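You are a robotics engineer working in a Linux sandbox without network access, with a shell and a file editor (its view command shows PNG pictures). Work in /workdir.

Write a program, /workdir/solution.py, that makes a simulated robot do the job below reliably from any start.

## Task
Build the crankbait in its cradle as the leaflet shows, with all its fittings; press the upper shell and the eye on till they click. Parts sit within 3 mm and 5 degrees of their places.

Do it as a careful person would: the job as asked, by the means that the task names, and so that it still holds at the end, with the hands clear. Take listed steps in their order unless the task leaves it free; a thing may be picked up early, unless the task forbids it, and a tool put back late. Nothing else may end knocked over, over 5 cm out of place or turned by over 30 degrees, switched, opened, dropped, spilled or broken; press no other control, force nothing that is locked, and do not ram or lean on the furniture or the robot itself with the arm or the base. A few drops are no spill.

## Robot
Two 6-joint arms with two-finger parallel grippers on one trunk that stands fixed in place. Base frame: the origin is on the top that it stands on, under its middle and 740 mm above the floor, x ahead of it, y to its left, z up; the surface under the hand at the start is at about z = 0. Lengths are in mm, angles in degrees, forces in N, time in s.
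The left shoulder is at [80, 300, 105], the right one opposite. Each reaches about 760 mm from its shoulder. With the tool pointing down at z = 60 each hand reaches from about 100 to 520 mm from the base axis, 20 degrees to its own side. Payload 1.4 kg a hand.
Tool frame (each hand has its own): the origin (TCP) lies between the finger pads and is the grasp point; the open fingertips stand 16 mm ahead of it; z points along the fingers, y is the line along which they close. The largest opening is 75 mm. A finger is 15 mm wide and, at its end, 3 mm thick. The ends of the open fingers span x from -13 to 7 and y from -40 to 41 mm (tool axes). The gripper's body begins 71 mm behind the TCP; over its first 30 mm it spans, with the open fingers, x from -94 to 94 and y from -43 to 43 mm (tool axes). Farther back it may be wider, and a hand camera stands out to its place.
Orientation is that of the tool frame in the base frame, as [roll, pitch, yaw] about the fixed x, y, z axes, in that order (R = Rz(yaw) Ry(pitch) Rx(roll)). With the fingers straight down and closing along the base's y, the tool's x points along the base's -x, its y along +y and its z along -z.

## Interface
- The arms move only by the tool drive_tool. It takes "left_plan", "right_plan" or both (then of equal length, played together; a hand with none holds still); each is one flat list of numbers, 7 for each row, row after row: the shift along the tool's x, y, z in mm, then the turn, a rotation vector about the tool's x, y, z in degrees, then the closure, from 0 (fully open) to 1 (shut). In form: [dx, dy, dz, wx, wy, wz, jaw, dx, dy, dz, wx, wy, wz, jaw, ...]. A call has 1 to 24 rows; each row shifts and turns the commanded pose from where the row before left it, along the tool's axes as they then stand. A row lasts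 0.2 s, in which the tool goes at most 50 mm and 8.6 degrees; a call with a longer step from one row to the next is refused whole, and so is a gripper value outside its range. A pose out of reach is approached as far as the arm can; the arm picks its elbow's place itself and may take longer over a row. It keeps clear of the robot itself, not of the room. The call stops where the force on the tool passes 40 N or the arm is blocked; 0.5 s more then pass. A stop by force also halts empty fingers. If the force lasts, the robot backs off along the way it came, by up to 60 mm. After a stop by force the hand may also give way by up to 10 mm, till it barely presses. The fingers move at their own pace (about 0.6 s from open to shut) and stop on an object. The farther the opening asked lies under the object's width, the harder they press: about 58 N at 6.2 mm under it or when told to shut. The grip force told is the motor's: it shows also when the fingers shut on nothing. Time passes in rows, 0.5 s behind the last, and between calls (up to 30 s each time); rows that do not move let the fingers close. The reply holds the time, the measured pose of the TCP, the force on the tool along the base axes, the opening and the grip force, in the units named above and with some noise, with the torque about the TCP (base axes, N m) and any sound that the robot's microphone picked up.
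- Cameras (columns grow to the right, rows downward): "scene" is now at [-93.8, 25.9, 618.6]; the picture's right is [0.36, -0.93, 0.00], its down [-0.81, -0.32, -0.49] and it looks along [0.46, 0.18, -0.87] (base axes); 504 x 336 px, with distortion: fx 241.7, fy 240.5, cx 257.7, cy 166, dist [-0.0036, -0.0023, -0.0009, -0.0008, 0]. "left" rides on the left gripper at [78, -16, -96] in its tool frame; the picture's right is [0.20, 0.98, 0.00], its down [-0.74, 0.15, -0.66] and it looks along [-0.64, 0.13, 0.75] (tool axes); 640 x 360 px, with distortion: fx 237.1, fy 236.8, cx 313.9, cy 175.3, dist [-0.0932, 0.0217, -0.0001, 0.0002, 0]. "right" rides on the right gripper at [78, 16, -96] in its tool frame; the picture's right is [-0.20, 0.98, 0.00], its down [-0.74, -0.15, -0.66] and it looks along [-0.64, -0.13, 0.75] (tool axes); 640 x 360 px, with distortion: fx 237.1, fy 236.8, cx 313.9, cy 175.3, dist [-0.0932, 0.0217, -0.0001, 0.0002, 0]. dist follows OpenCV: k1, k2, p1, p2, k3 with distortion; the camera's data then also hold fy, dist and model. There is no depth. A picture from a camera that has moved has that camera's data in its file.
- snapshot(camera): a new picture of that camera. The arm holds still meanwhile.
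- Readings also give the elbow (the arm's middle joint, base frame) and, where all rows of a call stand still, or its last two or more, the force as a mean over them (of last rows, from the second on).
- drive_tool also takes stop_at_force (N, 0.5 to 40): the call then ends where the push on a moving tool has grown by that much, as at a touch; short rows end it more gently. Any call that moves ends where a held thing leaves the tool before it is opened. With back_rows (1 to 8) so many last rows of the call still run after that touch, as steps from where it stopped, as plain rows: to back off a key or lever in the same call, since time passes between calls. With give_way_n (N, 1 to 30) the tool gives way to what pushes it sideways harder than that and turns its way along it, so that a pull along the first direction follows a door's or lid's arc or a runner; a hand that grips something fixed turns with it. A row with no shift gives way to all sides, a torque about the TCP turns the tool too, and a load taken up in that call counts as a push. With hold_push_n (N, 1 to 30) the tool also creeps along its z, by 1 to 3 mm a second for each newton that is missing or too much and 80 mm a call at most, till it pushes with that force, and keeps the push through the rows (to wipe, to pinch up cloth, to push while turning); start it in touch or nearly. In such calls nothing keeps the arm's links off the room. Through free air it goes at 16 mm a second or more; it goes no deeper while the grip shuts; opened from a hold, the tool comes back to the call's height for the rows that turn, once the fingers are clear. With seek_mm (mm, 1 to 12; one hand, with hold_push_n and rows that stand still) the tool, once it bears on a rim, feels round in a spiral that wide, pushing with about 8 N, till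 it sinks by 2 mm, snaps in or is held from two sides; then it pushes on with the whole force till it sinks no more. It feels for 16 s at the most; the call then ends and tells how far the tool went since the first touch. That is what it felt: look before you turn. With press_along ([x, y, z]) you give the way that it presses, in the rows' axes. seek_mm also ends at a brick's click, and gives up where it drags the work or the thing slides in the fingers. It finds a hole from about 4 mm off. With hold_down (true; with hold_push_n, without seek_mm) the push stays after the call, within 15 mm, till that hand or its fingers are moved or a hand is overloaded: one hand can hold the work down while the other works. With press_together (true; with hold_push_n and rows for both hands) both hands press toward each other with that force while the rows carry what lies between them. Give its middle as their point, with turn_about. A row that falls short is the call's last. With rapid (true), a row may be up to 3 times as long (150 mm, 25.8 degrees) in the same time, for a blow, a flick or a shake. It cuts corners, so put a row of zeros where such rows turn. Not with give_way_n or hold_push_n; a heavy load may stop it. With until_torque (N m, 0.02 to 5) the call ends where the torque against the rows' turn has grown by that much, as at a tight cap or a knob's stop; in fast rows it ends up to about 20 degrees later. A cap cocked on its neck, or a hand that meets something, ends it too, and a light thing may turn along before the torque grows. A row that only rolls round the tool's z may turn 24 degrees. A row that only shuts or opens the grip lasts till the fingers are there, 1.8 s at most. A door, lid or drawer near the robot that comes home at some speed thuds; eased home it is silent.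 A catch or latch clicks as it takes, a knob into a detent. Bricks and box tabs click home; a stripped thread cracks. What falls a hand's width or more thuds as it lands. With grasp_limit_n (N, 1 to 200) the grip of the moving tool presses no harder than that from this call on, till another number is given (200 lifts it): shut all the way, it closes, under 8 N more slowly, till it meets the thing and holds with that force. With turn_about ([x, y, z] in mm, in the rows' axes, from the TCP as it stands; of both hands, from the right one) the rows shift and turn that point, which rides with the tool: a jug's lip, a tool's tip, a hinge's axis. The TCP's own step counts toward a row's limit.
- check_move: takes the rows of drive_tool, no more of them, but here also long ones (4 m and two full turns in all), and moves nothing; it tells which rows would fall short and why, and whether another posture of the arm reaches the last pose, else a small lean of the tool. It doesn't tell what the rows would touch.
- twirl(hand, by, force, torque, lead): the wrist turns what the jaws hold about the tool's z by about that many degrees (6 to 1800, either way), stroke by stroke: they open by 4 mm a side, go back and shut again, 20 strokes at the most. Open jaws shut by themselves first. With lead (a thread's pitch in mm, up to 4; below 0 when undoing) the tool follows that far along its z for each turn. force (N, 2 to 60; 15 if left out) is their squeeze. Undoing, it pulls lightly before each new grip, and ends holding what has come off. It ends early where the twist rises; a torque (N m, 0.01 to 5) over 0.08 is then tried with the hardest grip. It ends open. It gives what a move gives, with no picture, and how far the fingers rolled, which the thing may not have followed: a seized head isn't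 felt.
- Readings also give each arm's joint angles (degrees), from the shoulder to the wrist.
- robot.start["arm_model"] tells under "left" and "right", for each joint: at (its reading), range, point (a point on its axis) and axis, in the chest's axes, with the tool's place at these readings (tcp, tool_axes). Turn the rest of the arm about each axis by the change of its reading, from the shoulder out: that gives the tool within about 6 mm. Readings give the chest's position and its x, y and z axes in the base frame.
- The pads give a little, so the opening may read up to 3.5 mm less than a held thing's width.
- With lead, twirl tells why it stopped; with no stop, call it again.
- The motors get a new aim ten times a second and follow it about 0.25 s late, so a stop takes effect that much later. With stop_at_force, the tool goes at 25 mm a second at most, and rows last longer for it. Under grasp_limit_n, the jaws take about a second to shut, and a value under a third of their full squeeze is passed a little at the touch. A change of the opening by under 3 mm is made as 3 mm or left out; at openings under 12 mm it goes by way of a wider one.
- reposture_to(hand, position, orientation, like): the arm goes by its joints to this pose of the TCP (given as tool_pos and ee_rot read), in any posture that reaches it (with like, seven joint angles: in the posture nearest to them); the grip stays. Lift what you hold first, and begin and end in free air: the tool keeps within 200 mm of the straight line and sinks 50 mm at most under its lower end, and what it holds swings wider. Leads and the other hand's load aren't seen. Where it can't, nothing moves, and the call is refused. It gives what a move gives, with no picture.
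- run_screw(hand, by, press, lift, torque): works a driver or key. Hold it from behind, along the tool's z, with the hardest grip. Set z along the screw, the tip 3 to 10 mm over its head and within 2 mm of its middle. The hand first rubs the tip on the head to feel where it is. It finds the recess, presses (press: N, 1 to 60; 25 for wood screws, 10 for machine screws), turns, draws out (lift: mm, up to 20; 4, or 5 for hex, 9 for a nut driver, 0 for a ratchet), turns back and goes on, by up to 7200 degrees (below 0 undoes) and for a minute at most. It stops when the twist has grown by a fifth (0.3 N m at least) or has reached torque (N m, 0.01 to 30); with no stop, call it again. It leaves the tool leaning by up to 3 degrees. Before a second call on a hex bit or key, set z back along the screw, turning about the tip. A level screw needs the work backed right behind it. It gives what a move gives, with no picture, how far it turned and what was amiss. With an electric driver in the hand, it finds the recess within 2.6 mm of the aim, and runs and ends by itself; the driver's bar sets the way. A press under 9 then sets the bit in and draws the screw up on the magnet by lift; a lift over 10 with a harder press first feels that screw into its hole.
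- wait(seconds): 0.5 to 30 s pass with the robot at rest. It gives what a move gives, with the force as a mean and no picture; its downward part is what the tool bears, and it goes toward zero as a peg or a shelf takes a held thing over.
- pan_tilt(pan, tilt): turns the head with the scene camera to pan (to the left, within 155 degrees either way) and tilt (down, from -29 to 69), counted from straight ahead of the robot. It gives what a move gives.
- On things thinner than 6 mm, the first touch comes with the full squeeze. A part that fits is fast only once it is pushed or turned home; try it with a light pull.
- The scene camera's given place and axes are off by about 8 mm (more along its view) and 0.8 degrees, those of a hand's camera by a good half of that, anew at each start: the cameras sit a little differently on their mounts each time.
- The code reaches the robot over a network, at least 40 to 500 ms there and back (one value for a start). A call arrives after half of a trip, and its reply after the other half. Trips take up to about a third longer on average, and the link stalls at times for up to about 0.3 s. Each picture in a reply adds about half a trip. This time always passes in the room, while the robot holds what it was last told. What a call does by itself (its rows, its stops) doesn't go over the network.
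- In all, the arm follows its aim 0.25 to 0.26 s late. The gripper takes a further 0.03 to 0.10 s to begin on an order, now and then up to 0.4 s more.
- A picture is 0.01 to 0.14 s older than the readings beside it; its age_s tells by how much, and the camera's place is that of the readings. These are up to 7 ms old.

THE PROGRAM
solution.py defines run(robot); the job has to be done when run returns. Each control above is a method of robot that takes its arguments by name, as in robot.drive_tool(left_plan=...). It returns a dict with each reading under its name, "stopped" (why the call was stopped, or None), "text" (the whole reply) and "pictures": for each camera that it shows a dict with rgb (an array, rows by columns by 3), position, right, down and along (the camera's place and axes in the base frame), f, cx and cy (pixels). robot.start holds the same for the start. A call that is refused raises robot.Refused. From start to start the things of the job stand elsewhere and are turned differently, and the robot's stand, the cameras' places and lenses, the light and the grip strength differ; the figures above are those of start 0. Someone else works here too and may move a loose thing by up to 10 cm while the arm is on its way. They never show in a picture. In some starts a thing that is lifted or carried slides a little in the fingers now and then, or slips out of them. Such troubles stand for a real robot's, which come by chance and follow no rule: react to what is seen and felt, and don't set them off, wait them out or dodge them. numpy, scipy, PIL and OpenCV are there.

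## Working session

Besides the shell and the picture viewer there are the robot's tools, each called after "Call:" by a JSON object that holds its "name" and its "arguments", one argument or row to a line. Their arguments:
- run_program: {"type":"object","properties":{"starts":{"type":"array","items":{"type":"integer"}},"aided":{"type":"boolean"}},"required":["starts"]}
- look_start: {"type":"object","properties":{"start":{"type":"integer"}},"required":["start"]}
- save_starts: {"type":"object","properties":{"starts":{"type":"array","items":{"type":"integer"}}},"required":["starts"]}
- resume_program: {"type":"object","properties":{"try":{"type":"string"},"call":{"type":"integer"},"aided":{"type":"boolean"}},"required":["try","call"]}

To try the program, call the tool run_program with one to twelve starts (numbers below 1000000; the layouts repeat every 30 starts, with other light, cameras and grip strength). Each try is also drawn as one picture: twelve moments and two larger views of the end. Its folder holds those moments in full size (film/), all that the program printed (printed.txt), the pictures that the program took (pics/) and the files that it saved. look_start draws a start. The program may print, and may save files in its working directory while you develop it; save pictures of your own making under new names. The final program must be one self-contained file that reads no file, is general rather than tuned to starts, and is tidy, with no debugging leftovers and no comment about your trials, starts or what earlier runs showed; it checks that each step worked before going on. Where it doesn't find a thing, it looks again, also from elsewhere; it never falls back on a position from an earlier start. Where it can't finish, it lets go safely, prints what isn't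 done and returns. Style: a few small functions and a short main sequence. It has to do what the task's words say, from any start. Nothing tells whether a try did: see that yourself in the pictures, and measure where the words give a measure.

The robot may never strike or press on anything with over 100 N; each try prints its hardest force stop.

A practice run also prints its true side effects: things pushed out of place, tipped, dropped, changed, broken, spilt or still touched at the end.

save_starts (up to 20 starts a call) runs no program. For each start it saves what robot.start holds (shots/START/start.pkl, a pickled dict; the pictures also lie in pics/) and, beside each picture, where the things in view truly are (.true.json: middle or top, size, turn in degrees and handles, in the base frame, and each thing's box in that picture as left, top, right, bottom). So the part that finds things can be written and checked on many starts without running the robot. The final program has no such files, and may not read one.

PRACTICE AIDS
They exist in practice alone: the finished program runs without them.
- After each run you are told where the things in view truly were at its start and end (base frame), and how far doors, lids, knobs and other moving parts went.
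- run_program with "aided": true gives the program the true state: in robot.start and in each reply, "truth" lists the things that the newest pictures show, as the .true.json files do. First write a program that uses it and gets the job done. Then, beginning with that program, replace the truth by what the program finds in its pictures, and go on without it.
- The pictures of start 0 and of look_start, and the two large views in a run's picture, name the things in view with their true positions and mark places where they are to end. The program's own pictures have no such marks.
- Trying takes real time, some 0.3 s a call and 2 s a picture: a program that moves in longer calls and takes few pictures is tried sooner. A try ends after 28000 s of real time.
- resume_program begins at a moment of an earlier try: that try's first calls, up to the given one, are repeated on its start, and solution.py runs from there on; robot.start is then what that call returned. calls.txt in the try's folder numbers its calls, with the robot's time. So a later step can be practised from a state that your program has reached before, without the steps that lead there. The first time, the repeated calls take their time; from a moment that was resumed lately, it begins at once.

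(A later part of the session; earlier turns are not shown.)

```bash
cd /workdir && cat src/e_arm.py src/f_parts.py
```

```text
# ---------------------------------------------------------------- the arms

DOWN = turn(y=180)
JOINTS = [0, 1, 3, 4, 5, 6]
SLACK = np.array([.25, .7, .6, .5, .5, .5])
STIFFNESS = 1000 * np.radians([85, 85, 85, 9, 10, 10])
WIGGLE = np.outer([*np.linspace(2.1, .9, 10) * (-1) ** np.arange(10), 0], [.3, .7, -.55, .5, .55, .5])


def hand(x, y, z, yaw=0., lean=0.):
    """A tool pose with the fingers down, leaning toward the heading yaw."""
    return at(x, y, z, yaw) @ turn(y=-lean) @ DOWN


class Errors:
    """A Kalman filter for the gap between the arms' readings and the truth.

    For each arm it holds the joints' zeros and sag, the base's and the tool's
    offset, and a drift that holds only near the last posture. For each landmark
    it holds x, y and yaw.
    """
    ARM = np.array([1, 1.5, 1.5, 2.5, 2, 1.5, 0, 1, 1.5, 3, 3, 0, 3, 3, 3, .5, .7, .05,
                    1, 1, 2, .5, .5, .5, .7, .7, .7, .2, .2, .2])

    def __init__(self):
        self.x, self.cov = np.zeros(0), np.zeros((0, 0))

    def add(self, values, sigmas):
        self.x, self.cov = np.r_[self.x, values], block_diag(self.cov, spread(*sigmas))
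        return np.arange(len(self.x) - len(values), len(self.x))

    def fade(self, slots, kept, sigmas):
        scale = np.ones(len(self.x))
        scale[slots] = kept
        self.x, self.cov = self.x * scale, self.cov * np.outer(scale, scale)
        self.cov[slots, slots] += (1 - kept ** 2) * sigmas ** 2

    def learn(self, miss, slots, noise):
        """Takes in that miss(), which depends on these slots, should be zero, unless that is too unlikely."""
        def miss_at(x):
            self.x = x
            return miss()

        old, J = self.x, np.zeros((6, len(self.x)))
        now = miss_at(old)
        J[:, slots] = np.array([miss_at(old + d) - now for d in .01 * np.eye(len(old))[slots]]).T / .01
        firmness = np.linalg.inv(J @ self.cov @ J.T + noise)
        gain, x = self.cov @ J.T @ firmness, old
        for _ in range(3):
            surprise = miss_at(x) + J @ (old - x)
            x = old - gain @ surprise
        likely = surprise @ firmness @ surprise < 80
        self.x, self.cov = (x, self.cov - gain @ J @ self.cov) if likely else (old, self.cov)
        return likely


class Mark:
    """The place of a landmark, kept in the filter."""

    def __init__(self, errors, T):
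        self.errors, self.slots = errors, errors.add([*T[:2, 3], yaw_of(T)], [20, 20, 8])

    @property
    def T(self):
        x, y, yaw = self.errors.x[self.slots]
        return at(x, y, 0, yaw)


class Linkage:
    """An arm's joints. Angles and poses may come in stacks."""

    def __init__(self, model, chest):
        self.rest, self.range, axes, points = (np.array(model[k], float)[JOINTS] for k in ('at', 'range', 'axis', 'point'))
        self.axes, self.points = unit(axes), points + chest
        self.tool = frame(model['tool_axes'], np.add(model['tcp'], chest))
        self.twists = np.zeros((6, 4, 4))
        self.twists[:, :3, :3] = np.cross(np.eye(3), self.axes[:, None])
        self.twists[:, :3, 3] = np.cross(self.points, self.axes)
        base, shoulder, elbow, hinge, swivel, roll = self.points
        wrist = roll + self.axes[5] * ((swivel - roll) @ self.axes[5])
        self.wrist = inv(self.tool) @ [*wrist, 1]
        self.shoulder = (shoulder - base)[2] + 1j * norm((shoulder - base)[:2])
        self.senses = np.sign(self.axes[range(6), [2, 1, 1, 1, 0, 2]])
        self.lengths = norm(elbow - shoulder), norm(hinge - elbow), norm(wrist - hinge)

    def chain(self, q):
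        """The tool's pose, and each joint's axis and place."""
        a = np.radians(q - self.rest)[..., None, None]
        links = np.eye(4) + np.sin(a) * self.twists + (1 - np.cos(a)) * (self.twists @ self.twists)
        for j in range(1, 6):
            links[..., j, :, :] = links[..., j - 1, :, :] @ links[..., j, :, :]
        axes, points = ((links[..., :3, :3] @ v[..., None])[..., 0] for v in (self.axes, self.points))
        return links[..., 5, :, :] @ self.tool, axes, points + links[..., :3, 3]

    def pose(self, q, errors=None):
        """The tool's pose as it reads or, given the arm's errors, as it truly is."""
        T, axes, points = self.chain(q)
        if errors is None:
            return T
        lever = np.cross(axes, (T @ [-30, 0, -110, 1])[..., None, :3] - points)[..., 2] / 300
        bent = self.chain(q + errors[:6] + errors[6:12] * lever)[0]
        return step(errors[12:18]) @ bent @ step(errors[18:24] + errors[24:])

    def strain(self, q, point, force):
        """How far the soft joints must be told past their place for a point of the tool to push with a force."""
        T, axes, points = self.chain(q)
        return np.cross(axes, (T @ [*point, 1])[..., None, :3] - points) @ force / STIFFNESS

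    def bends(self, T):
        """The angles between the links for a pose, by the plain geometry of the arm."""
        wrist = (T @ self.wrist)[..., :3] - self.points[0]
        heading = np.arctan2(wrist[..., 1], wrist[..., 0])
        x, y, z = ((T[..., 0, k] + 1j * T[..., 1, k]) * np.exp(-1j * heading) for k in range(3))
        pitch = np.arctan2(-z.real, -T[..., 2, 2])
        upper, fore, drop = self.lengths
        reach = wrist[..., 2] + 1j * norm(wrist[..., :2], axis=-1) - self.shoulder + drop * np.exp(1j * pitch)
        elbow = np.arccos(np.clip((abs(reach) ** 2 - upper ** 2 - fore ** 2) / (2 * upper * fore), -1, 1))
        lift = np.angle(reach / (upper + fore * np.exp(1j * elbow)))
        swivel, roll = np.arctan2(z.imag, np.hypot(z.real, T[..., 2, 2])), np.arctan2(-x.imag, y.imag)
        return self.senses * np.degrees(np.stack([heading, lift, elbow, pitch - lift - elbow, swivel, roll], -1))

    def solve(self, T, errors=None, rounds=5):
        """The angles for a pose, and the room that they have."""
        zero, aim = self.rest - self.bends(self.tool), T
        for _ in range(rounds):
            aim = aim @ np.linalg.solve(self.pose(zero + self.bends(aim), errors), T)
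        q = zero + self.bends(aim)
        return q, self.room(q, aim)

    def room(self, q, T):
        """How many degrees a posture keeps from the limits, a stretched elbow and the robot itself."""
        base = self.points[0]
        wrist, grip, camera = ((T @ point)[..., :3] for point in (self.wrist, [-28, 0, -37, 1], [64, 0, -131, 1]))
        clear = [norm((wrist - base)[..., :2], axis=-1) / 2 - 22, norm(grip[..., :2], axis=-1) - 110,
                 norm(grip - base + 18 * UP, axis=-1) - 152, norm(camera - base - 64 * UP, axis=-1) - 93,
                 norm(camera[..., :2], axis=-1) - 55, q[..., 2] - 25]
        return np.minimum(np.minimum(q - self.range[:, 0], self.range[:, 1] - q).min(-1), np.min(clear, 0) / 2)


class Arm:
    """One arm, steered in its joints: q is where they read, aim where they are told to go."""

    def __init__(self, robot, side, errors):
        self.robot, self.side, self.errors = robot, side, errors
        self.links = Linkage(robot.start['arm_model'][side], robot.start['chest position'])
        self.slots = errors.add(0 * Errors.ARM, Errors.ARM)
        self.read(robot.start)
        self.aim, self.seen_at, self.trim, self.gape, self.load = self.q, self.q, np.zeros(6), 75, None
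        self.mount = inv(self.links.pose(self.q)) @ Picture(robot.start['pictures'][side]).camera
        self.told_mount, self.told_sums = self.mount, np.c_[.02 * np.eye(6), np.zeros(6)]
        self.parked, self.clicks, self.gripping, self.snags = False, 0, 0., []

    def read(self, reply):
        T = at(*reply[self.side + '_tool_pos'])
        T[:3, :3] = Rotation.from_euler('xyz', reply[self.side + '_ee_rot'], degrees=True).as_matrix()
        self.q = self.links.solve(T)[0]
        self.opening, self.push = reply[self.side + '_opening'], reply[self.side + '_contact_force'][2]

    def pose(self, q):
        return self.links.pose(q, self.errors.x[self.slots])

    @property
    def T(self):
        return self.pose(self.q)

    def solve(self, T, rounds=4):
        return self.links.solve(T, self.errors.x[self.slots], rounds)

    def rows(self, path):
        """Rows that take the aim through these angles; steps that are too long are halved."""
        path, jaw = np.vstack([self.aim, *path]), np.clip(1 - self.gape / 75, 0, 1)
        while True:
            poses = self.links.pose(path)
            rows = np.array([[*unstep(inv(a) @ b), jaw] for a, b in zip(poses, poses[1:])])
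            long = np.nonzero((norm(rows[:, :3], axis=1) > 45) | (norm(rows[:, 3:6], axis=1) > 8.3))[0]
            if not len(long):
                return rows
            path = np.insert(path, long + 1, (path[long] + path[long + 1]) / 2, axis=0)

    def play(self, path, **options):
        """Runs the joints through these angles; false if the arm was stopped."""
        path = np.clip(np.array(path) - self.trim, *(self.links.range + (.3, -.3)).T)
        rows, self.parked = self.rows(path), False
        for k in range(0, len(rows), 24):
            try:
                reply = self.robot.drive_tool(**{self.side + '_plan': rows[k:k + 24].ravel().tolist()}, **options)
            except self.robot.Refused as refusal:
                self.aim = self.q
                raise Trouble(f'a move was refused ({refusal})') from refusal
            self.read(reply)
            self.clicks += 'click' in reply['text']
            halted = reply['stopped'] or 'out of reach' in reply['text']
            self.aim = self.q if halted else path[-1]
            if self.load and (self.opening < self.gripping / 2 or 'left the tool' in str(reply['stopped'])):
                part, self.load = self.load, None
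                part.put(at(z=12 - part.middle[2]) @ part.T)
                raise Trouble(f'the {part.name} slipped out')
            if halted:
                return False
        return True

    def line(self, T, pace=12):
        """Angles along the straight way to a pose."""
        start = self.T
        way = unstep(inv(start) @ T)
        count = int(max(norm(way[:3]) / pace, norm(way[3:]) / 5)) + 1
        path, room = self.solve(np.array([start @ step(way * (k + 1) / count) for k in range(count)]))
        if room[-1] < -1.5:
            raise Trouble(f'the {self.side} arm does not reach there')
        return path

    def lead(self, path):
        """A path with each joint led by as much as its friction holds it back."""
        return path + SLACK * np.clip((path - np.vstack([self.q, path[:-1]])) * len(path) / .1, -1, 1)

    def move(self, T, pace=12):
        path = self.line(T, pace)
        return self.play([*self.lead(path), self.lead(path)[-1], path[-1]])

    def wiggle(self, T):
        """Goes to a pose with a dying wiggle of all joints, which gets past their friction; gives the joints' miss."""
        path = self.line(T)
        self.play([*self.lead(path), *(path[-1] + WIGGLE * self.links.senses)])
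        return self.q - path[-1]

    def settle(self, T):
        """Goes to a pose in free air exactly."""
        for _ in range(3):
            miss = np.clip(self.wiggle(T), -1.5, 1.5)
            self.trim = np.clip(self.trim + miss * np.where(abs(miss) > .45, .8, .3), -2, 2)
            if abs(miss).max() < .55:
                break

    def bear(self, point, *stages):
        """Goes through stages (pose, force, rows), while a point of the tool pushes with that force."""
        path, last = [], self.q
        for T, force, count in stages:
            q = self.line(T)[-1]
            q = q + self.links.strain(q, point, force)
            path.extend(np.linspace(last, q, count + 1)[1:])
            last = q
        return self.play(self.lead(np.array(path)))

    def set_jaws(self, opening, force=200):
        self.gape = opening
        self.play([self.aim + self.trim], grasp_limit_n=force)

    def snapshot(self):
        """A picture. The joints creep, so they are read anew from the camera's told place, less its steady offset."""
        reply = self.robot.snapshot(camera=self.side)
        self.clicks += 'click' in reply['text']
        picture = Picture(reply['pictures'][self.side])
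        told, read = picture.camera @ inv(self.told_mount), self.links.pose(self.q)
        axes = np.c_[np.eye(3), read[:3, :3]]
        self.told_sums += axes.T @ np.c_[axes, (told - read)[:3, 3]]
        told[:3, 3] -= axes @ np.linalg.solve(self.told_sums[:, :6], self.told_sums[:, 6])
        picture.arm, picture.q = self, self.links.solve(told)[0]
        self.errors.fade(self.slots[24:], .8 * np.exp(-norm(picture.q - self.seen_at) / 25), Errors.ARM[24:])
        self.q = self.seen_at = picture.q
        return picture


# ---------------------------------------------------------------- the parts and the ways to hold them

PAD, PADS = np.array([(7, -30), (7, 16), (-4.5, 16), (-47, -30)]), at(1, 0, 11)


class Grip:
    """A tool pose in a part's frame, and the part's width between the pads."""

    def __init__(self, T, width, cost=0.):
        self.T, self.width, self.cost = T, width, cost


def pinch(x, y, z, low, yaw, lean):
    """The tool pose with the pads on a point and the fingertips no lower than low."""
    corners = moved(hand(0, 0, 0, 0, lean), np.insert(PAD, 1, 0, axis=1))
    lowest = corners[:, 2].argmin()
    height = corners[:, 2] - corners[lowest, 2]
    near = np.interp(z - low, height[lowest::-1], corners[lowest::-1, 0])
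    far = np.interp(z - low, height[lowest:], corners[lowest:, 0])
    return at(x, y, low, yaw) @ hand(-min((near + far) / 2, near + 8), 0, -corners[lowest, 2], 0, lean)


def pinches(width, yaws, *holds, rest=np.eye(4), leans=range(-30, 41, 10)):
    """Grips at every lean for each hold (x, y, z, low, cost) on a part that lies in some pose of rest."""
    return [Grip(inv(rest) @ pinch(*hold, yaw, lean), width, cost) for *hold, cost in holds for yaw in yaws
            for lean in leans]


def shell_grips(z, *depths):
    return [grip for x in (-15, -30, 0, -45, 18)
            for grip in pinches(2 * half_width(x) + 1, (0, 180), *[(x, 0, z, low, cost + abs(x + 15) / 10)
                                                                   for low, cost in depths])]


def slug_grips(width):
    return [Grip(hand(0, 0, z, 0, lean) @ at(-1.25, 0, -13.5), width, cost)
            for z, leans, cost in [(15, range(-65, 66, 5), 0), (17.5, range(-65, 66, 5), 1), (14, (-110, -90, 90, 110), 4)]
            for lean in leans]


def hanger_grips():
    tipped = [Grip(hand(0, y, 1.25, yaw, lean) @ at(-1.25, 0, -13), 12.2, 6)
              for y in (-17.5, -20) for yaw in (90, -90) for lean in (-65, -50, -35, 35, 50, 65)]
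    holds = (0, -18.5, 1.5, -2.5, 0), (0, -20, 1.5, -2.5, 1), (0, -18.5, 1.5, -.6, 2), (0, -18.5, 1.5, .3, 4)
    return pinches(12.2, (90, -90), *holds) + tipped


def fin_grips():
    return pinches(44, (0, 180), (52, 0, 1.5, -2.5, 0), (52, 0, 1.5, -.6, 2), (52, 0, 1.5, .3, 4))


def lip_grips():
    return pinches(2.8, (0, 180), (14, 0, 7, 2, 0), (29, 0, 4, -4, 1))


def eye_grips():
    leans = -33, -20, 0, 20, 35, 45
    return (pinches(12, [0], (0, 0, 5.5, 2.8, 0), (0, 0, 6.5, 4.8, 5))
            + pinches(12, (0, 180), (0, 0, 6, 1.5, 5), rest=at(z=6) @ turn(y=90) @ at(z=-4.2), leans=leans)
            + pinches(12, [0], (0, 0, 4, .8, 5), rest=at(z=8) @ turn(x=180), leans=leans))


class Thing:
    """Something on the table. Its pose T, once known, may ride on an arm, a mark or another thing."""

    def __init__(self, name, shape):
        self.name, self.whole, self.host, self.anchor, self.offset, self.seen = name, shape, None, None, None, False
        self.slug, self.shell = shape in (WEIGHT, RATTLE), shape in (LOWER, UPPER)
        self.round, self.small = self.slug or shape is EYE, np.ptp(shape.corners[:, 0]) < 100

    @property
    def shape(self):
        return self.whole if self.held else self.whole.sunk if self.inserted else self.whole.loose

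    @property
    def known(self):
        return self.offset is not None

    @property
    def held(self):
        return isinstance(self.anchor, Arm) or isinstance(self.anchor, Thing) and self.anchor.held

    @property
    def inserted(self):
        return self.host is not None and self.anchor is self.host

    @property
    def middle(self):
        return moved(self.T, self.shape.middle)

    @property
    def T(self):
        return self.offset if self.anchor is None else self.anchor.T @ self.offset

    def forget(self):
        self.anchor = self.offset = None

    def put(self, T, anchor=None):
        self.anchor, self.offset = anchor, T if anchor is None else inv(anchor.T) @ T


class Hook:
    """How a part is hooked in: the corner that dips first, its tilt, and from where it then slides home."""

    def __init__(self, corner, tilt, start):
        self.corner, self.way = corner, np.r_[-np.sign(start), 0]
        self.entry = at(*start) @ at(*corner) @ turn(*tilt) @ inv(at(*corner))


class Part(Thing):
    """A thing that goes to a seat on its host; it starts to engage at a depth over that seat."""

    def __init__(self, name, shape, host, seat, depth, grips, on_board=None, hook=None, spots=()):
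        super().__init__(name, shape)
        self.host, self.seat, self.depth, self.grips = host, seat, depth, grips
        self.on_board, self.hook, self.spots = on_board, hook, spots
        self.foot, self.rise = shape.corners[:, 2].min(), 3 if self.slug else 2 if shape is EYE else 0
        self.placed = self.flat = self.balked = False
        self.grip, self.clicks, self.tries = None, 0, 0

    @property
    def goal(self):
        return self.host.T @ self.seat

    def doubt(self):
        """Takes the part to be in its seat, till a look has shown whether it is."""
        self.placed = False
        self.put(self.goal, self.host)

    def twins(self, T):
        """The poses that look the same as this one."""
        turns = [turn(z=yaw) for yaw in range(0, 360, 15)] if self.round else [at()]
        flips = [at(), at(z=20) @ turn(x=180)] if self.slug else [at()]
        return np.array([T @ flip @ spin for flip in flips for spin in turns])


def leaflet(cradle):
    """The parts in the order in which they go in."""
    lower = Part('lower shell', LOWER, cradle, at(z=24), 8, shell_grips(-3, (-8.5, 0), (-5, 3)))
    slugs = [Part(f'{name} {k % 2 + 1}', shape, lower, at(x, y, -10.5), 10.5, slug_grips(2 * radius - 1.2))
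             for k, ((x, y, radius), (name, shape)) in
             enumerate(zip(POCKETS, 2 * [('weight', WEIGHT)] + 2 * [('rattle', RATTLE)]))]
    hangers = [Part(f'hanger {k + 1}', HANGER, lower, at(x, y, -3), 3, hanger_grips(), at(-66 + 50 * k, -52, 22.3),
                    Hook((8, 3, 0), (-11, 6), (-1.5, -1.5))) for k, (x, y) in enumerate(RECESSES)]
    diving_lip = Part('lip', LIP, lower, SLIT @ at(1.2), 11, lip_grips(), at(-75, 6, 26),
                      Hook((0, 1.4, -10.8), (-11, -4), (3, -1.4)))
    tail_fin = Part('fin', FIN, lower, at(65, 0, -3), 3, fin_grips(), at(21, -60, 22),
                    Hook((0, 6.5, 0), (-6, -11), (1.5, -1.5)))
    upper = Part('upper shell', UPPER, lower, at(), 10, shell_grips(6, (1.8, 0), (4.5, 3)),
                 spots=[(0, 0), (-42, 4), (50, 0)])
    return [lower, *slugs, *hangers, diving_lip, tail_fin, upper,
            Part('eye', EYE, upper, at(*SOCKET, 10), 4, eye_grips(), at(45, 10, 18), spots=[(0, 0)])]
```

```bash
cd /workdir && cat src/g_bench.py src/h_plan.py
```

```text
# ---------------------------------------------------------------- what is known of the table

CORNER, CELLS = np.array([-150, -750]), np.array([900, 1600])


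def cells(points):
    k = np.clip((points[..., :2] - CORNER + .5).astype(int), 0, CELLS - 1)
    return k[..., 0], k[..., 1]


def heap(heights, solid):
    """Raises a height map to the top of a convex solid."""
    faces = np.unique(ConvexHull(solid).equations.round(5), axis=0)
    (x0, y0, _), (x1, y1, _) = np.floor(solid.min(0)), np.ceil(solid.max(0))
    grid = np.mgrid[x0:x1 + 1, y0:y1 + 1].reshape(2, -1).T
    meet = (.5 - grid @ faces[:, :2].T - faces[:, 3]) / (faces[:, 2] + 1e-7)
    top, bottom = meet[:, faces[:, 2] >= 0].min(1), meet[:, faces[:, 2] < 0].max(1)
    k = cells(grid[top > bottom])
    heights[k] = np.maximum(heights[k], top[top > bottom] - .5)


class Bench:
    """The arms, and the things on the table as far as they are known."""

    def __init__(self, robot):
        self.robot, self.errors = robot, Errors()
        self.arms = [Arm(robot, side, self.errors) for side in ('left', 'right')]
        self.cradle, self.board = Thing('cradle', CRADLE), Thing('board', BOARD)
        self.parts = leaflet(self.cradle)
        self.things = [self.cradle, self.board, *self.parts]
        self.clutter = self.boards = None
        self.pictures, self.explained = [], False

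    @property
    def clicks(self):
        return sum(arm.clicks for arm in self.arms)

    @property
    def oriented(self):
        """Whether the last look showed the cradle or a shell in it."""
        return any(thing.seen for thing in self.things if thing is not self.board)

    def known(self):
        return [thing for thing in self.things if thing.known]

    def solid(self, things=None, but=None):
        """A height map of these things, or of all that are known to lie on the table."""
        heights = np.full(CELLS, -1, np.float32)
        for thing in self.things if things is None else things:
            if thing.known and not thing.held and (but is None or but not in (thing, thing.anchor)):
                for solid in thing.shape.solids + thing.shape.supports:
                    heap(heights, moved(thing.T, solid))
        return heights

    def ground(self, but=None):
        """Two height maps: what a hand must not touch, and what it had better keep off."""
        heights = self.solid(but=but)
        return np.maximum([grown(heights, 1), grown(heights, 5) + 3], self.clutter)

    def floor(self, part):
        """A height map of what a part may lie on."""
        heights = self.solid([self.cradle, self.board, self.parts[0]], part)
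        return np.maximum(heights, 12 * self.boards.repeat(2, 0).repeat(2, 1))

    def mark(self, thing, T):
        """Makes a level thing a landmark."""
        thing.anchor, thing.offset = Mark(self.errors, T), at(z=T[2, 3])

    def stage(self, picture, arm):
        """Tells a picture where its camera truly stood, and what may hide things in it."""
        picture.camera = arm.T @ arm.mount
        picture.screens = [(shape(a.opening), a.T, margin) for a in self.arms if not a.parked or a is arm
                           for shape, margin in [(fingers, 1), (palm, 3)]]
        picture.screens += [(thing.shape, thing.T, -1 if thing.shape in (LOWER, UPPER) else .5) for thing in self.known()]

    def sight(self, arm, picture, thing):
        """Learns from how a landmark shows; false if it does not show."""
        self.errors.cov[thing.anchor.slots, thing.anchor.slots] += (.05, .05, .02) if thing in self.parts else .005
        if norm(thing.T[:3, 3] - picture.eye) > 520 or len(picture.edges(thing.shape, thing.T)[0]) < 70:
            return False
        loose = spread(10, 10, 10, 4, 4, 4)
        found = locate(picture, thing.shape, [thing.T], loose, 6)
        if found.score < .6:
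            found = locate(picture, thing.shape, [thing.T @ turn(z=yaw) for yaw in range(-8, 9, 2)], loose, 36)
        if found.score < .55 or found.count < 60:
            return False
        shown = inv(found.T) @ picture.camera
        return self.errors.learn(lambda: unstep(shown @ inv(arm.T @ arm.mount) @ thing.T),
                                 np.r_[arm.slots, thing.anchor.slots],
                                 3 * found.cov + spread(.1, .1, .1, .1, .1, .05))

    def look(self, arm):
        """Takes a picture with a hand's camera and sets the arm's errors by the landmarks in it."""
        picture = arm.snapshot()
        for thing in self.things:
            thing.seen = False
            if isinstance(thing.anchor, Mark):
                self.stage(picture, arm)
                thing.seen = self.sight(arm, picture, thing)
        self.stage(picture, arm)
        return picture


# ---------------------------------------------------------------- planning

GAP, HOVER = 6, 36
PARKED = np.array([-20, -45, 115, 80, 90, 0])


def hand_cloud():
    """Points on the hand with its fingers shut, and the way that each goes as they open."""
    finger = [(x, y, z) for z in (16, 13, 10, 6, 2, -3, -9, -16, -23, -30, -38)
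              for x in np.linspace(7, np.interp(z, [-46, -30, -9, 16], [-70, -47, -27, -4.5]), 5)
              for y in np.linspace(0, GAP + np.interp(z, [-46, -30, -9, 16], [30, 16.2, 7.7, 2.8]), 3)]
    body = [*itertools.product(np.linspace(-90, 7, 9), np.linspace(-52, 52, 9), [-46]),
            *itertools.product((62, 78, 94), (-32, 0, 32), (-80, -112)),
            *np.vstack([level(circle(-44, 0, 42, 8), z) for z in (-100, -150, -200, -250)])]
    return (np.vstack([finger, np.multiply(finger, (1, -1, 1)), body]),
            np.repeat([(0, .5, 0), (0, -.5, 0), (0, 0, 0)], [len(finger), len(finger), len(body)], axis=0))


HAND, SPREAD = hand_cloud()


def sunk(maps, tools, clouds):
    """How deep the points that ride on each tool pose lie under each height map."""
    points = clouds @ tools[:, :3, :3].swapaxes(1, 2) + tools[:, None, :3, 3]
    k = cells(points)
    return [(heights[k] - points[..., 2]).max(1) for heights in maps]


def effort(arm, tools, widths, ground, hover=HOVER, slack=0):
    """How awkward each tool pose is; infinite where it cannot be had, even with some slack."""
    shape, widths = tools.shape[:-2], np.broadcast_to(widths, tools.shape[:-2]).ravel()
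    tools = tools.reshape(-1, 4, 4)
    cost = np.full(len(tools), np.inf)
    likely = np.nonzero((arm.links.solve(tools, rounds=0)[1] > -8) & (tools[:, 2, 2] < -.5))[0]
    for k in np.array_split(likely, len(likely) // 400 + 1):
        q, room = arm.solve(tools[k], 2)
        room = np.minimum(room - 2.5, arm.solve(at(z=hover) @ tools[k], 2)[1]) if hover else room - 2.5
        hard, soft = sunk(ground, tools[k], HAND + widths[k, None, None] * SPREAD)
        steep = np.maximum(-tools[k, 2, :3] @ unit(np.array([-78, 0, 112])), .2)
        awkward = np.minimum(1 / steep ** 2 - 1, 7) + 4 * (1 + tools[k, 2, 2])
        tight = np.maximum([(8 - room) / 3, soft / 4, 2 * hard, (60 - q[:, 2]) / 3 * bool(hover)], 0).sum(0)
        snagged = sum(np.maximum(0, 6 - norm(q - snag, axis=1) / 5) for snag in arm.snags)
        cost[k] = np.where((room > -slack / 2) & (hard < .1 + slack), awkward + tight + snagged, np.inf)
    return cost.reshape(shape)


def free_stops(part, ground):
    """Poses for a part on the bare mat (spot, yaw), and how tight a place each is."""
    room = cv2.distanceTransform((ground[1] < 3).astype(np.uint8), cv2.DIST_L2, 5)
    spots = np.mgrid[130:460:30, -330:460:30].reshape(2, -1).T
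    spots = spots[np.argsort(norm(spots - (200, 0), axis=1))]
    stops = np.array([at(*spot, -part.foot) for spot in spots])[:, None] @ [turn(z=yaw) for yaw in range(0, 360, 15)]
    corners = np.vstack(part.shape.solids)
    body = np.vstack([corners, (corners + corners.mean(0)) / 2])
    room = room[cells(body @ stops[..., :3, :3].swapaxes(-1, -2) + stops[..., None, :3, 3])].min(-1)
    good = np.nonzero(room.max(1) > 12)[0][:36]
    return stops[good], np.where(room > 8, np.maximum(30 - room, 0) / 4, np.inf)[good]


def route(bench, part, aside=False):
    """A part's next move, to its seat or to a stop on the mat.

    Gives the arm, the grip, the poses in which to take and to leave the part, and whether that is its seat.
    """
    ground, holder = bench.ground(part), part.anchor if part.held else None
    grips = part.grips + ([Grip(inv(part.offset), holder.opening)] if holder else [])
    G, widths, extra = (np.array([getattr(grip, key) for grip in grips]) for key in ('T', 'width', 'cost'))

    def table(poses, wanted, slack=0):
        cost = np.full(poses.shape[:-2] + wanted.shape, np.inf)
        for a, (arm, k) in enumerate(zip(bench.arms, wanted)):
            cost[..., a, k] = effort(arm, poses[..., None, :, :] @ G[k], widths[k], ground, slack=slack) + extra[k] / 2
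        return cost

    every = np.ones((2, len(grips)), bool)
    starts, ends = part.twins(part.T), part.twins(at(z=part.rise) @ part.goal)
    take, give = table(starts, every & (not holder), 3 * (part.tries > 6)), table(ends, every)
    if holder:
        take[0, bench.arms.index(holder), -1] = 0
        give[..., -1] = table(ends, take[0] == 0, 4)[..., -1]
    if part.hook:
        entry = table(at(z=part.depth) @ ends @ part.hook.entry, every, 4)
        give = np.maximum(give, np.minimum(entry, give + 15))
    total = take.min(0) + give + 1000 * aside
    seats, bother = len(ends), 25 if part.shape is LIP else 7 if part.slug else 12
    if total.min() > bother + 2:
        stops, tight = free_stops(part, ground)
        onward = (table(stops, np.isfinite(give.min(0))) + give.min(0)).min((2, 3))
        onward = onward.min(1, keepdims=True) if part.round else onward
        onward = np.minimum(onward, 40 + norm(stops[..., :3, 3] - part.goal[:3, 3], axis=-1) / 20) + tight
        askew = holder or abs(tilt_of(part.T) - 180 * (part.slug and part.T[2, 2] < 0)) > 25
        for tilt in (0, -8, 8, -16, 16, 90, 104) if askew else (0,):
            trouble = bother + (tilt / 10) ** 2 + 40 * (tilt != 0 and part.shape is LIP)
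            if trouble > total.min():
                break
            leaning = turn(*tilt * abs(G[0, :3, 1]))
            leave = at(z=part.foot - moved(leaning, part.shape.corners)[:, 2].min()) @ stops @ leaning
            cost = take.min(0) + table(at(z=2) @ leave, np.isfinite(take.min(0)), 4 if holder else 2)
            total = np.concatenate([total, (cost + onward[..., None, None]).reshape(-1, *every.shape) + trouble])
            ends = np.concatenate([ends, leave.reshape(-1, 4, 4)])
    if not np.isfinite(total.min()):
        raise Trouble(f'no hand can move the {part.name}')
    end, a, g = np.unravel_index(total.argmin(), total.shape)
    return bench.arms[a], grips[g], starts[take[:, a, g].argmin()], ends[end], end < seats


def swing(bench, arm, goal):
    """Takes an arm to joint angles, over what stands on the table."""
    cloud = HAND + arm.opening * SPREAD
    if arm.load:
        cloud = np.vstack([cloud, *(moved(arm.load.offset, solid) for solid in arm.load.shape.solids)])
    start, ground = arm.aim + arm.trim, bench.ground()[1:]
    s = np.linspace(0, 1, 41)[:, None]
    bump, options = np.minimum(1, 6 * np.minimum(s, 1 - s)), []
    for lift in (0, 3, 6, 10, 15, 22, 30, 40):
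        path = start + (goal - start) * (np.clip(1.25 * s - .125, 0, 1) if lift else s) - bump * [0, lift, 0, 0, 0, 0]
        path[:, 1] = np.maximum(path[:, 1], min(-50, start[1], goal[1]))
        poses = arm.pose(path)
        away = np.minimum(*(norm(poses[:, :2, 3] - end[:2, 3], axis=1) for end in poses[[0, -1]]))
        depth = sunk(ground, poses, cloud)[0] + np.minimum(8 + away / 2, 30)
        cramp = np.maximum(-arm.links.room(path, poses), 0).sum()
        options.append((np.maximum(depth, 0).sum() + 100 * cramp + lift, lift, path, poses))
    _, _, path, poses = min(options, key=lambda option: option[:2])
    hops = np.array([unstep(inv(a) @ b) for a, b in zip(poses, poses[1:])])
    rows = np.r_[0, np.cumsum(np.maximum(norm(hops[:, :3], axis=1) / 38, norm(hops[:, 3:], axis=1) / 7.5) + 1e-6)]
    marks = np.linspace(0, rows[-1], int(rows[-1]) + 2)[1:]
    if not arm.play(np.array([np.interp(marks, rows, angles) for angles in path.T]).T):
        raise Trouble(f'the {arm.side} arm was stopped on its way')


def park(bench, arm):
    if not arm.parked:
        swing(bench, arm, PARKED)
        arm.parked = True


def travel(bench, arm, T):
    """Takes a hand to a pose in free air, with the other one out of the way."""
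    park(bench, bench.arms[arm is bench.arms[0]])
    swing(bench, arm, arm.solve(T)[0])


def view(bench, point, distance, arms=None, shun=()):
    """Looks at a point from about a distance, and from another side than any of the eyes to shun."""
    ground, options = [bench.ground()[1] + margin for margin in (10, 50)], []
    turned = np.array([hand(0, 0, 0, yaw, lean) for yaw in range(0, 360, 15) for lean in range(-30, 56, 7)])
    for arm, farther, aside in itertools.product(arms or bench.arms, (1, .85, 1.25), (0, -.55, .55)):
        cameras, tools = turned @ arm.mount, turned.copy()
        rays = cameras[:, :3, :3] @ unit(np.array([aside, -.35, 1]))
        tools[:, :3, 3] = point - farther * distance * rays - cameras[:, :3, 3]
        cost = 3 * arm.parked + 8 * abs(farther - 1) + 3 * abs(aside) + 6 * (1 + rays[:, 2])
        cost += abs(arm.links.solve(tools, rounds=0)[0] - arm.q).max(1) / 100
        for eye in shun:
            apart = .4 if norm((eye - point)[:2]) < 1 else .85
            cost += 12 * np.maximum(0, 1 - norm(rays - unit(point - eye), axis=1) / apart)
        k = cost < min([option[0] for option in options], default=np.inf)
        if k.any():
            cost = cost[k] + effort(arm, tools[k], 75, ground, 0)
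            options.append((cost.min(), arm, tools[k][cost.argmin()]))
    cost, arm, T = min(options, key=lambda option: option[0])
    if not np.isfinite(cost):
        raise Trouble('no hand camera can look there')
    travel(bench, arm, T)
    return bench.look(arm)
```

```bash
cd /workdir && cat src/i_find.py
```

```text
# ---------------------------------------------------------------- finding the things

GRID = np.stack(np.mgrid[-150:750:2, -750:850:2], -1)
WORK = ((GRID > (110, -560)) & (GRID < (570, 620))).all(-1)
# How far a part may seem to be from its seat: sideways, in height, in tilt and in yaw.
LEEWAY = {LOWER: (2, 1.6, 3, 3), WEIGHT: (2.5, 4, 20, 1), RATTLE: (2.5, 4, 20, 1), HANGER: (1.4, 1.6, 7, 5),
          LIP: (2.4, 1.8, 4.5, 4.5), FIN: (1.8, 1.3, 3, 4), UPPER: (2.5, 3.8, 3, 3), EYE: (2, 3.6, 14, 1)}


def from_above(picture):
    """The hues that a picture shows at the boards' height, over the grid; NaN where it shows none."""
    if picture.above is None:
        hue, points = picture.hue.copy(), np.dstack([GRID, np.full(WORK.shape, 12)])
        for shape, T, _ in picture.screens[:2]:
            for solid in shape.solids:
                cv2.fillConvexPoly(hue, cv2.convexHull(picture.pixels(moved(T, solid)).astype(np.int32)), (np.nan,) * 2)
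        hue[[0, -1]] = hue[:, [0, -1]] = np.nan
        picture.above = sample(hue, picture.pixels(points))
        picture.above[norm(points - picture.eye, axis=2) > 560] = np.nan
    return picture.above


def depth_in(mask):
    return 2 * np.minimum(cv2.distanceTransform(mask.astype(np.uint8), cv2.DIST_L2, 5), 1000)


def chart(bench):
    """Maps the clutter, once as it must be kept off and once with room to spare.

    All that is neither mat nor known rises steeply, the leaflet leans back from
    its long foot, and a wall may stand where the mat ends.
    """
    mat, wood, shown = np.zeros((3, *WORK.shape), bool)
    for hue in map(from_above, bench.pictures):
        mat, wood, shown = mat | within(hue, MAT), wood | within(hue, WOOD), shown | np.isfinite(hue[..., 0])
    bench.explained = bench.explained | (grown(bench.solid()[::2, ::2], 6) > 0)
    odd = ~(mat | wood | bench.explained)
    heights = np.minimum(3 * depth_in(odd), np.where(shown, 130, 70))
    foot = (cv2.blur(np.float32(odd), (61, 3)) > .8) & (GRID[..., 0] > 410)
    leaflet = cv2.dilate(np.uint8(np.maximum.accumulate(foot)), np.ones((5, 81)))
    bench.boards = grown(depth_in(wood & ~mat), 1) > 3
    rails = 18 * (bench.boards & (bench.solid([bench.board])[::2, ::2] < 0))
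    heights = np.max([heights, rails, np.minimum(5.5 * np.cumsum(leaflet, 0), 380)], 0)
    wall = 10 * (GRID[0, mat.sum(0) > 60, 1].min(initial=-450) - GRID[..., 1])
    clutter = [np.maximum(.8 * heights - 20, wall + 400), np.maximum(heights, wall + 1050)]
    bench.clutter = np.float32(clutter).repeat(2, 1).repeat(2, 2)


def sharp(picture):
    return np.isfinite(from_above(picture)[..., 0]) & (norm(GRID - picture.eye[:2], axis=2) < 270)


def survey(bench, zone, pictures=()):
    """Looks from above at every spot of a zone that the pictures lack, and gives the new ones as they come."""
    unseen = zone & ~np.any([sharp(picture) for picture in pictures], axis=0)
    for arm in sorted(bench.arms, key=lambda arm: arm.parked):
        while (gaps := depth_in(unseen) * (GRID[..., 1] * arm.links.points[0, 1] > -5000)).max() > 14:
            point = GRID[np.unravel_index(gaps.argmax(), gaps.shape)]
            unseen &= norm(GRID - point, axis=2) > 40
            with contextlib.suppress(Trouble):
                picture = view(bench, np.r_[point, 0], 300, [arm])
                unseen &= ~sharp(picture)
                yield picture


def stencils(shape, yaw):
    """Two filters that average over a shape's outline from above, and over a band around it."""
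    solids = [moved(turn(z=yaw), solid - shape.middle)[:, 1::-1] / 2 for solid in shape.solids + shape.supports]
    half = int(abs(np.vstack(solids)).max()) + 9
    inside = np.zeros((2 * half + 1,) * 2, np.float32)
    for solid in solids:
        cv2.fillConvexPoly(inside, cv2.convexHull((solid + half + .5).astype(np.int32)), 1)
    around = grown(inside, 8) - grown(inside, 4)
    return inside / inside.sum(), around / around.sum()


def clues(bench, thing, pictures):
    """Where the pictures show a patch of a thing's colour and size on bare ground: points and yaws, best first."""
    others = [part for part in bench.parts if part is not thing and thing.host and not (part.placed and part.shell)]
    area = np.s_[90:400, 60:720]
    allowed = (WORK & (grown(bench.solid(others)[::2, ::2], 2) < 0))[area]
    cradle = (bench.solid([bench.cradle], thing)[::2, ::2][area] > 0) & (thing.shape.colour is not GREY)
    like, bare, total = np.zeros((3, *allowed.shape), np.float32)
    for picture in pictures:
        hue = from_above(picture)[area]
        weight = np.isfinite(hue[..., 0]) / (((GRID[area] - picture.eye[:2]) ** 2 @ [1, 1]) / 200 ** 2 + 1) ** 2
        patch = within(hue, thing.shape.colour)
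        like += weight * patch
        bare += weight * ((within(hue, MAT) | within(hue, WOOD) | cradle) & ~patch)
        total += weight
    like, bare = like / (total + .01), (bare + .005) / (total + .01)
    yaws = [0] if thing.round else range(0, 180, 15)
    answers = np.array([cv2.filter2D(like, -1, inside) * cv2.filter2D(bare, -1, around) ** (4 if thing.small else 2)
                        for yaw in yaws for inside, around in [stencils(thing.shape, yaw)]])
    top = cv2.GaussianBlur(answers.max(0), (0, 0), 1)
    peaks = np.argwhere((top > .03) & (top == cv2.dilate(top, np.ones((9 if thing.small else 41,) * 2))) & allowed)
    return [(np.r_[GRID[area][i, j], 12], yaws[answers[:, i, j].argmax()])
            for i, j in sorted(peaks, key=lambda k: -top[tuple(k)])]


def stances(thing, yaw):
    """The ways in which a thing may lie at about a yaw, in one list for each side that it may rest on."""
    if thing.round:
        return [[at()], [turn(z=yaw) @ turn(y=90) for yaw in range(0, 180, 30)]]
    sides = [[(0, 0), (14, 0), (-14, 0), (0, 7), (0, -7)]] if thing.shell else [[(0, 0)], [(90, 0)]][:1 + (thing.shape is LIP)]
    return [[turn(z=yaw + quarter + off) @ turn(*tilt) for quarter in range(0, 360, 90 if thing.shape is BOARD else 180)
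             for off in (-6, 0, 6) for tilt in tilts] for tilts in sides]


def lying(thing, stance, floor, eye, point):
    """A thing's pose when it lies in a stance on the floor, behind a point as seen from an eye."""
    T = stance @ at(*-thing.shape.middle)
    rise = -moved(T, thing.shape.corners)[:, 2].min()
    for z in np.arange(26., -1, -2):
        middle = eye + (point - eye) * (z + rise - eye[2]) / (point[2] - eye[2])
        if floor[cells(middle)] > z - 1.5:
            break
    return at(*middle) @ T


def match(bench, thing, pictures, point, yaw):
    """The fits of a thing about a point, in the two pictures that show it best, unless another part is known there."""
    floor = bench.floor(thing) if isinstance(thing, Part) else np.zeros(CELLS)
    outline = moved(at(*point, yaw), 1.2 * (thing.shape.corners - thing.shape.middle))
    pictures = sorted(pictures, key=lambda picture: -picture.shows(outline).mean() ** 3 / norm(point - picture.eye))
    sigmas, reach = ((8, 8, 6, 3, 3, 12), 14) if thing.small else ((15, 15, 10, 8, 8, 8), 16)
    fits = [locate(picture, thing.shape, [lying(thing, stance, floor, picture.eye, point) for stance in side], sigmas, reach)
            for picture in pictures[:2] for side in stances(thing, yaw)]
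    others = [other.middle for other in bench.parts if other.known and other.small and other is not thing]
    return [found for found in fits if found.score > SURE
            and not (thing.small and any(norm(moved(found.T, thing.shape.middle) - other) < 9 for other in others))]


def spot(bench, thing, pictures, tries=2):
    """The fits of a thing anywhere in the pictures."""
    return [found for clue in clues(bench, thing, pictures)[:tries] for found in match(bench, thing, pictures, *clue)]


def sightings(bench, part, picture):
    """The poses that a picture allows for a part: near the one it had or, if it is loose, elsewhere."""
    fits = [locate(picture, part.shape, [part.T], (5, 5, 5, 6, 6, 8), 16)]
    if best(fits).score < .9:
        fits += match(bench, part, [picture], part.middle, yaw_of(part.T))
        if best(fits).score < .62:
            fits += spot(bench, part, [picture])
    return [found for found in fits if found.score > max(SURE, best(fits).score - .25)]


def confirm(picture, part, first):
    """How well a picture from another side bears out a fit."""
    cov = 2 * first.cov + spread(.7, .7, .7, .5, .5, .5)
    found = locate(picture, part.shape, [first.T], cov, 20 if part.small else 12)
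    change = unstep(inv(first.T) @ found.T)
    found.score = np.sqrt(found.score * first.score) - change @ np.linalg.solve(cov, change) / 500
    return found


def examine(bench, part):
    """Fixes a loose part's pose from two sides; false if it is not in sight there."""
    eyes, fits = [], []
    for count in range(4):
        picture = view(bench, part.middle, 150 if part.small else 210, shun=eyes[-1:])
        found = best(confirm(picture, part, first) for first in fits)
        if found.score > (.65 if part.slug else .5):
            part.put(found.T)
            return True
        eyes, aim, fits = [picture.eye], part.middle, sightings(bench, part, picture)
        if fits:
            part.put(best(fits).T)
            fits = fits if norm(part.middle - aim) < 50 else []
        elif count:
            break
    return False


def seated(bench, part):
    """Whether two or more slanting views together show a part in its seat."""
    eyes, views = [part.middle + UP], []
    while len(views) < 3 and len(eyes) < 6:
        picture = view(bench, part.middle, 150 if part.small else 210, shun=eyes)
        eyes.append(picture.eye)
        if not bench.oriented:
            check_cradle(bench, picture.arm)
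            continue
        views.append((picture, part.shape))
        if len(views) > 1:
            found = fit(views, part.goal, spread(1.5, 1.5, 2, 4, 4, 3))
            turned = inv(part.goal) @ found.T
            miss = moved(turned, part.shape.middle) - part.shape.middle
            off = [norm(miss[:2]), abs(miss[2]), tilt_of(turned), 0 if part.round else abs(yaw_of(turned))]
            if found.score > .5 and np.less(off, LEEWAY[part.whole]).all():
                return True
    return False


def candidates(bench, part):
    """Poses in which to look for a part: the one it had, then those that a new survey shows."""
    if part.known:
        yield part.T
    part.forget()
    bench.pictures = []
    take_stock(bench)
    if part.on_board is not None and bench.board.known and not part.grip:
        yield bench.board.T @ part.on_board
    fits = [best(match(bench, part, bench.pictures, *clue)) for clue in clues(bench, part, bench.pictures)[:6]]
    yield from [found.T for found in sorted(fits, key=lambda found: -found.score)[:3] if found.score]


def find(bench, part):
    """Makes sure where a part lies, and how."""
    for T in candidates(bench, part):
        part.put(T)
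        if examine(bench, part):
            return chart(bench)
    for other in bench.parts:
        if other.whole is part.whole and other.anchor is None:
            other.forget()
    part.doubt()
    raise Trouble(f'the {part.name} is not to be found')


def level_off(bench, part):
    """If a part seems to rest flat on something, takes that to be exactly so."""
    T, middle, floor = part.T, part.middle, bench.floor(part)
    axis = T[:3, abs(T[2, :3]).argmax()]
    askew = np.degrees(np.cross(axis * np.sign(axis[2]), UP))
    T = at(*middle) @ turn(*askew) @ at(*-middle) @ T
    foot = moved(T, part.shape.corners)[:, 2].min()
    under = np.r_[0, np.maximum(floor[cells(middle + level(circle(0, 0, 12, 12), 0))] - .3, 0).round()]
    rest = under[abs(under - foot).argmin()]
    part.flat = norm(askew) < (9 if part.round else 3) and abs(rest - foot) < (6 if part.slug else 3.5) and not part.shell
    if part.flat:
        part.put(at(z=rest - foot) @ T)


def landmark(bench, thing, pictures):
    """Looks for the cradle or the board in the pictures, and marks it if a closer look bears it out."""
    bare = .7 if bench.parts[0].anchor is thing else 1
    for clue in clues(bench, thing, pictures)[:2]:
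        found = best(match(bench, thing, pictures, *clue))
        if found.score > .6 * bare:
            picture = view(bench, moved(found.T, thing.shape.middle), 250)
            found = best(spot(bench, thing, [picture]))
            if found.score > .75 * bare and (thing is bench.cradle
                                             or locate(picture, RINGS, [found.T], [1] * 6, 1).score > .6):
                bench.mark(thing, at(*found.T[:2, 3], 0, yaw_of(found.T)))
                bench.stage(picture, picture.arm)
                return bench.sight(picture.arm, picture, thing)
    return False


def find_cradle(bench):
    middle = WORK & (abs(GRID[..., 1]) < 200) & (abs(GRID[..., 0] - 330) < 80)
    for picture in itertools.chain(survey(bench, middle), survey(bench, WORK)):
        if landmark(bench, bench.cradle, [picture]):
            return
    raise Trouble('the cradle is not to be found')


def check_cradle(bench, arm):
    """Makes sure that the cradle stands where it stood."""
    view(bench, bench.cradle.middle, 250, [arm])
    if not bench.cradle.seen:
        for part in bench.parts:
            if part.shell and part.placed:
                part.doubt()
        find_cradle(bench)
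        raise Trouble('the cradle has been moved')


def take_stock(bench):
    """Looks over the whole table, and finds the board if it is not where it was."""
    pictures, going_on, board_seen = bench.pictures, bool(bench.pictures), False
    for picture in survey(bench, WORK, pictures):
        pictures.append(picture)
        board_seen |= bench.board.seen
        if going_on:
            chart(bench)
    if not board_seen:
        landmark(bench, bench.board, pictures)
    for picture in pictures:
        picture.camera, picture.above = picture.arm.pose(picture.q) @ picture.arm.mount, None
    chart(bench)


def get_bearings(bench):
    """Learns the arms' errors at the cradle, then where everything lies."""
    chart(bench)
    find_cradle(bench)
    for arm in sorted(bench.arms, key=lambda arm: arm.parked):
        for distance in (300, 220, 170):
            shun = [picture.eye for picture in bench.pictures[-1:]]
            bench.pictures.append(view(bench, bench.cradle.middle, distance, [arm], shun))
            chart(bench)
    take_stock(bench)
    for part in sorted(bench.parts, key=lambda part: (part.on_board is None, part.small)):
        if part.on_board is not None and bench.board.known:
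            part.anchor, part.offset, part.flat = bench.board, part.on_board, True
        elif (found := best(spot(bench, part, bench.pictures, 3 if part.small else 1))).score:
            part.put(found.T)
    chart(bench)
```

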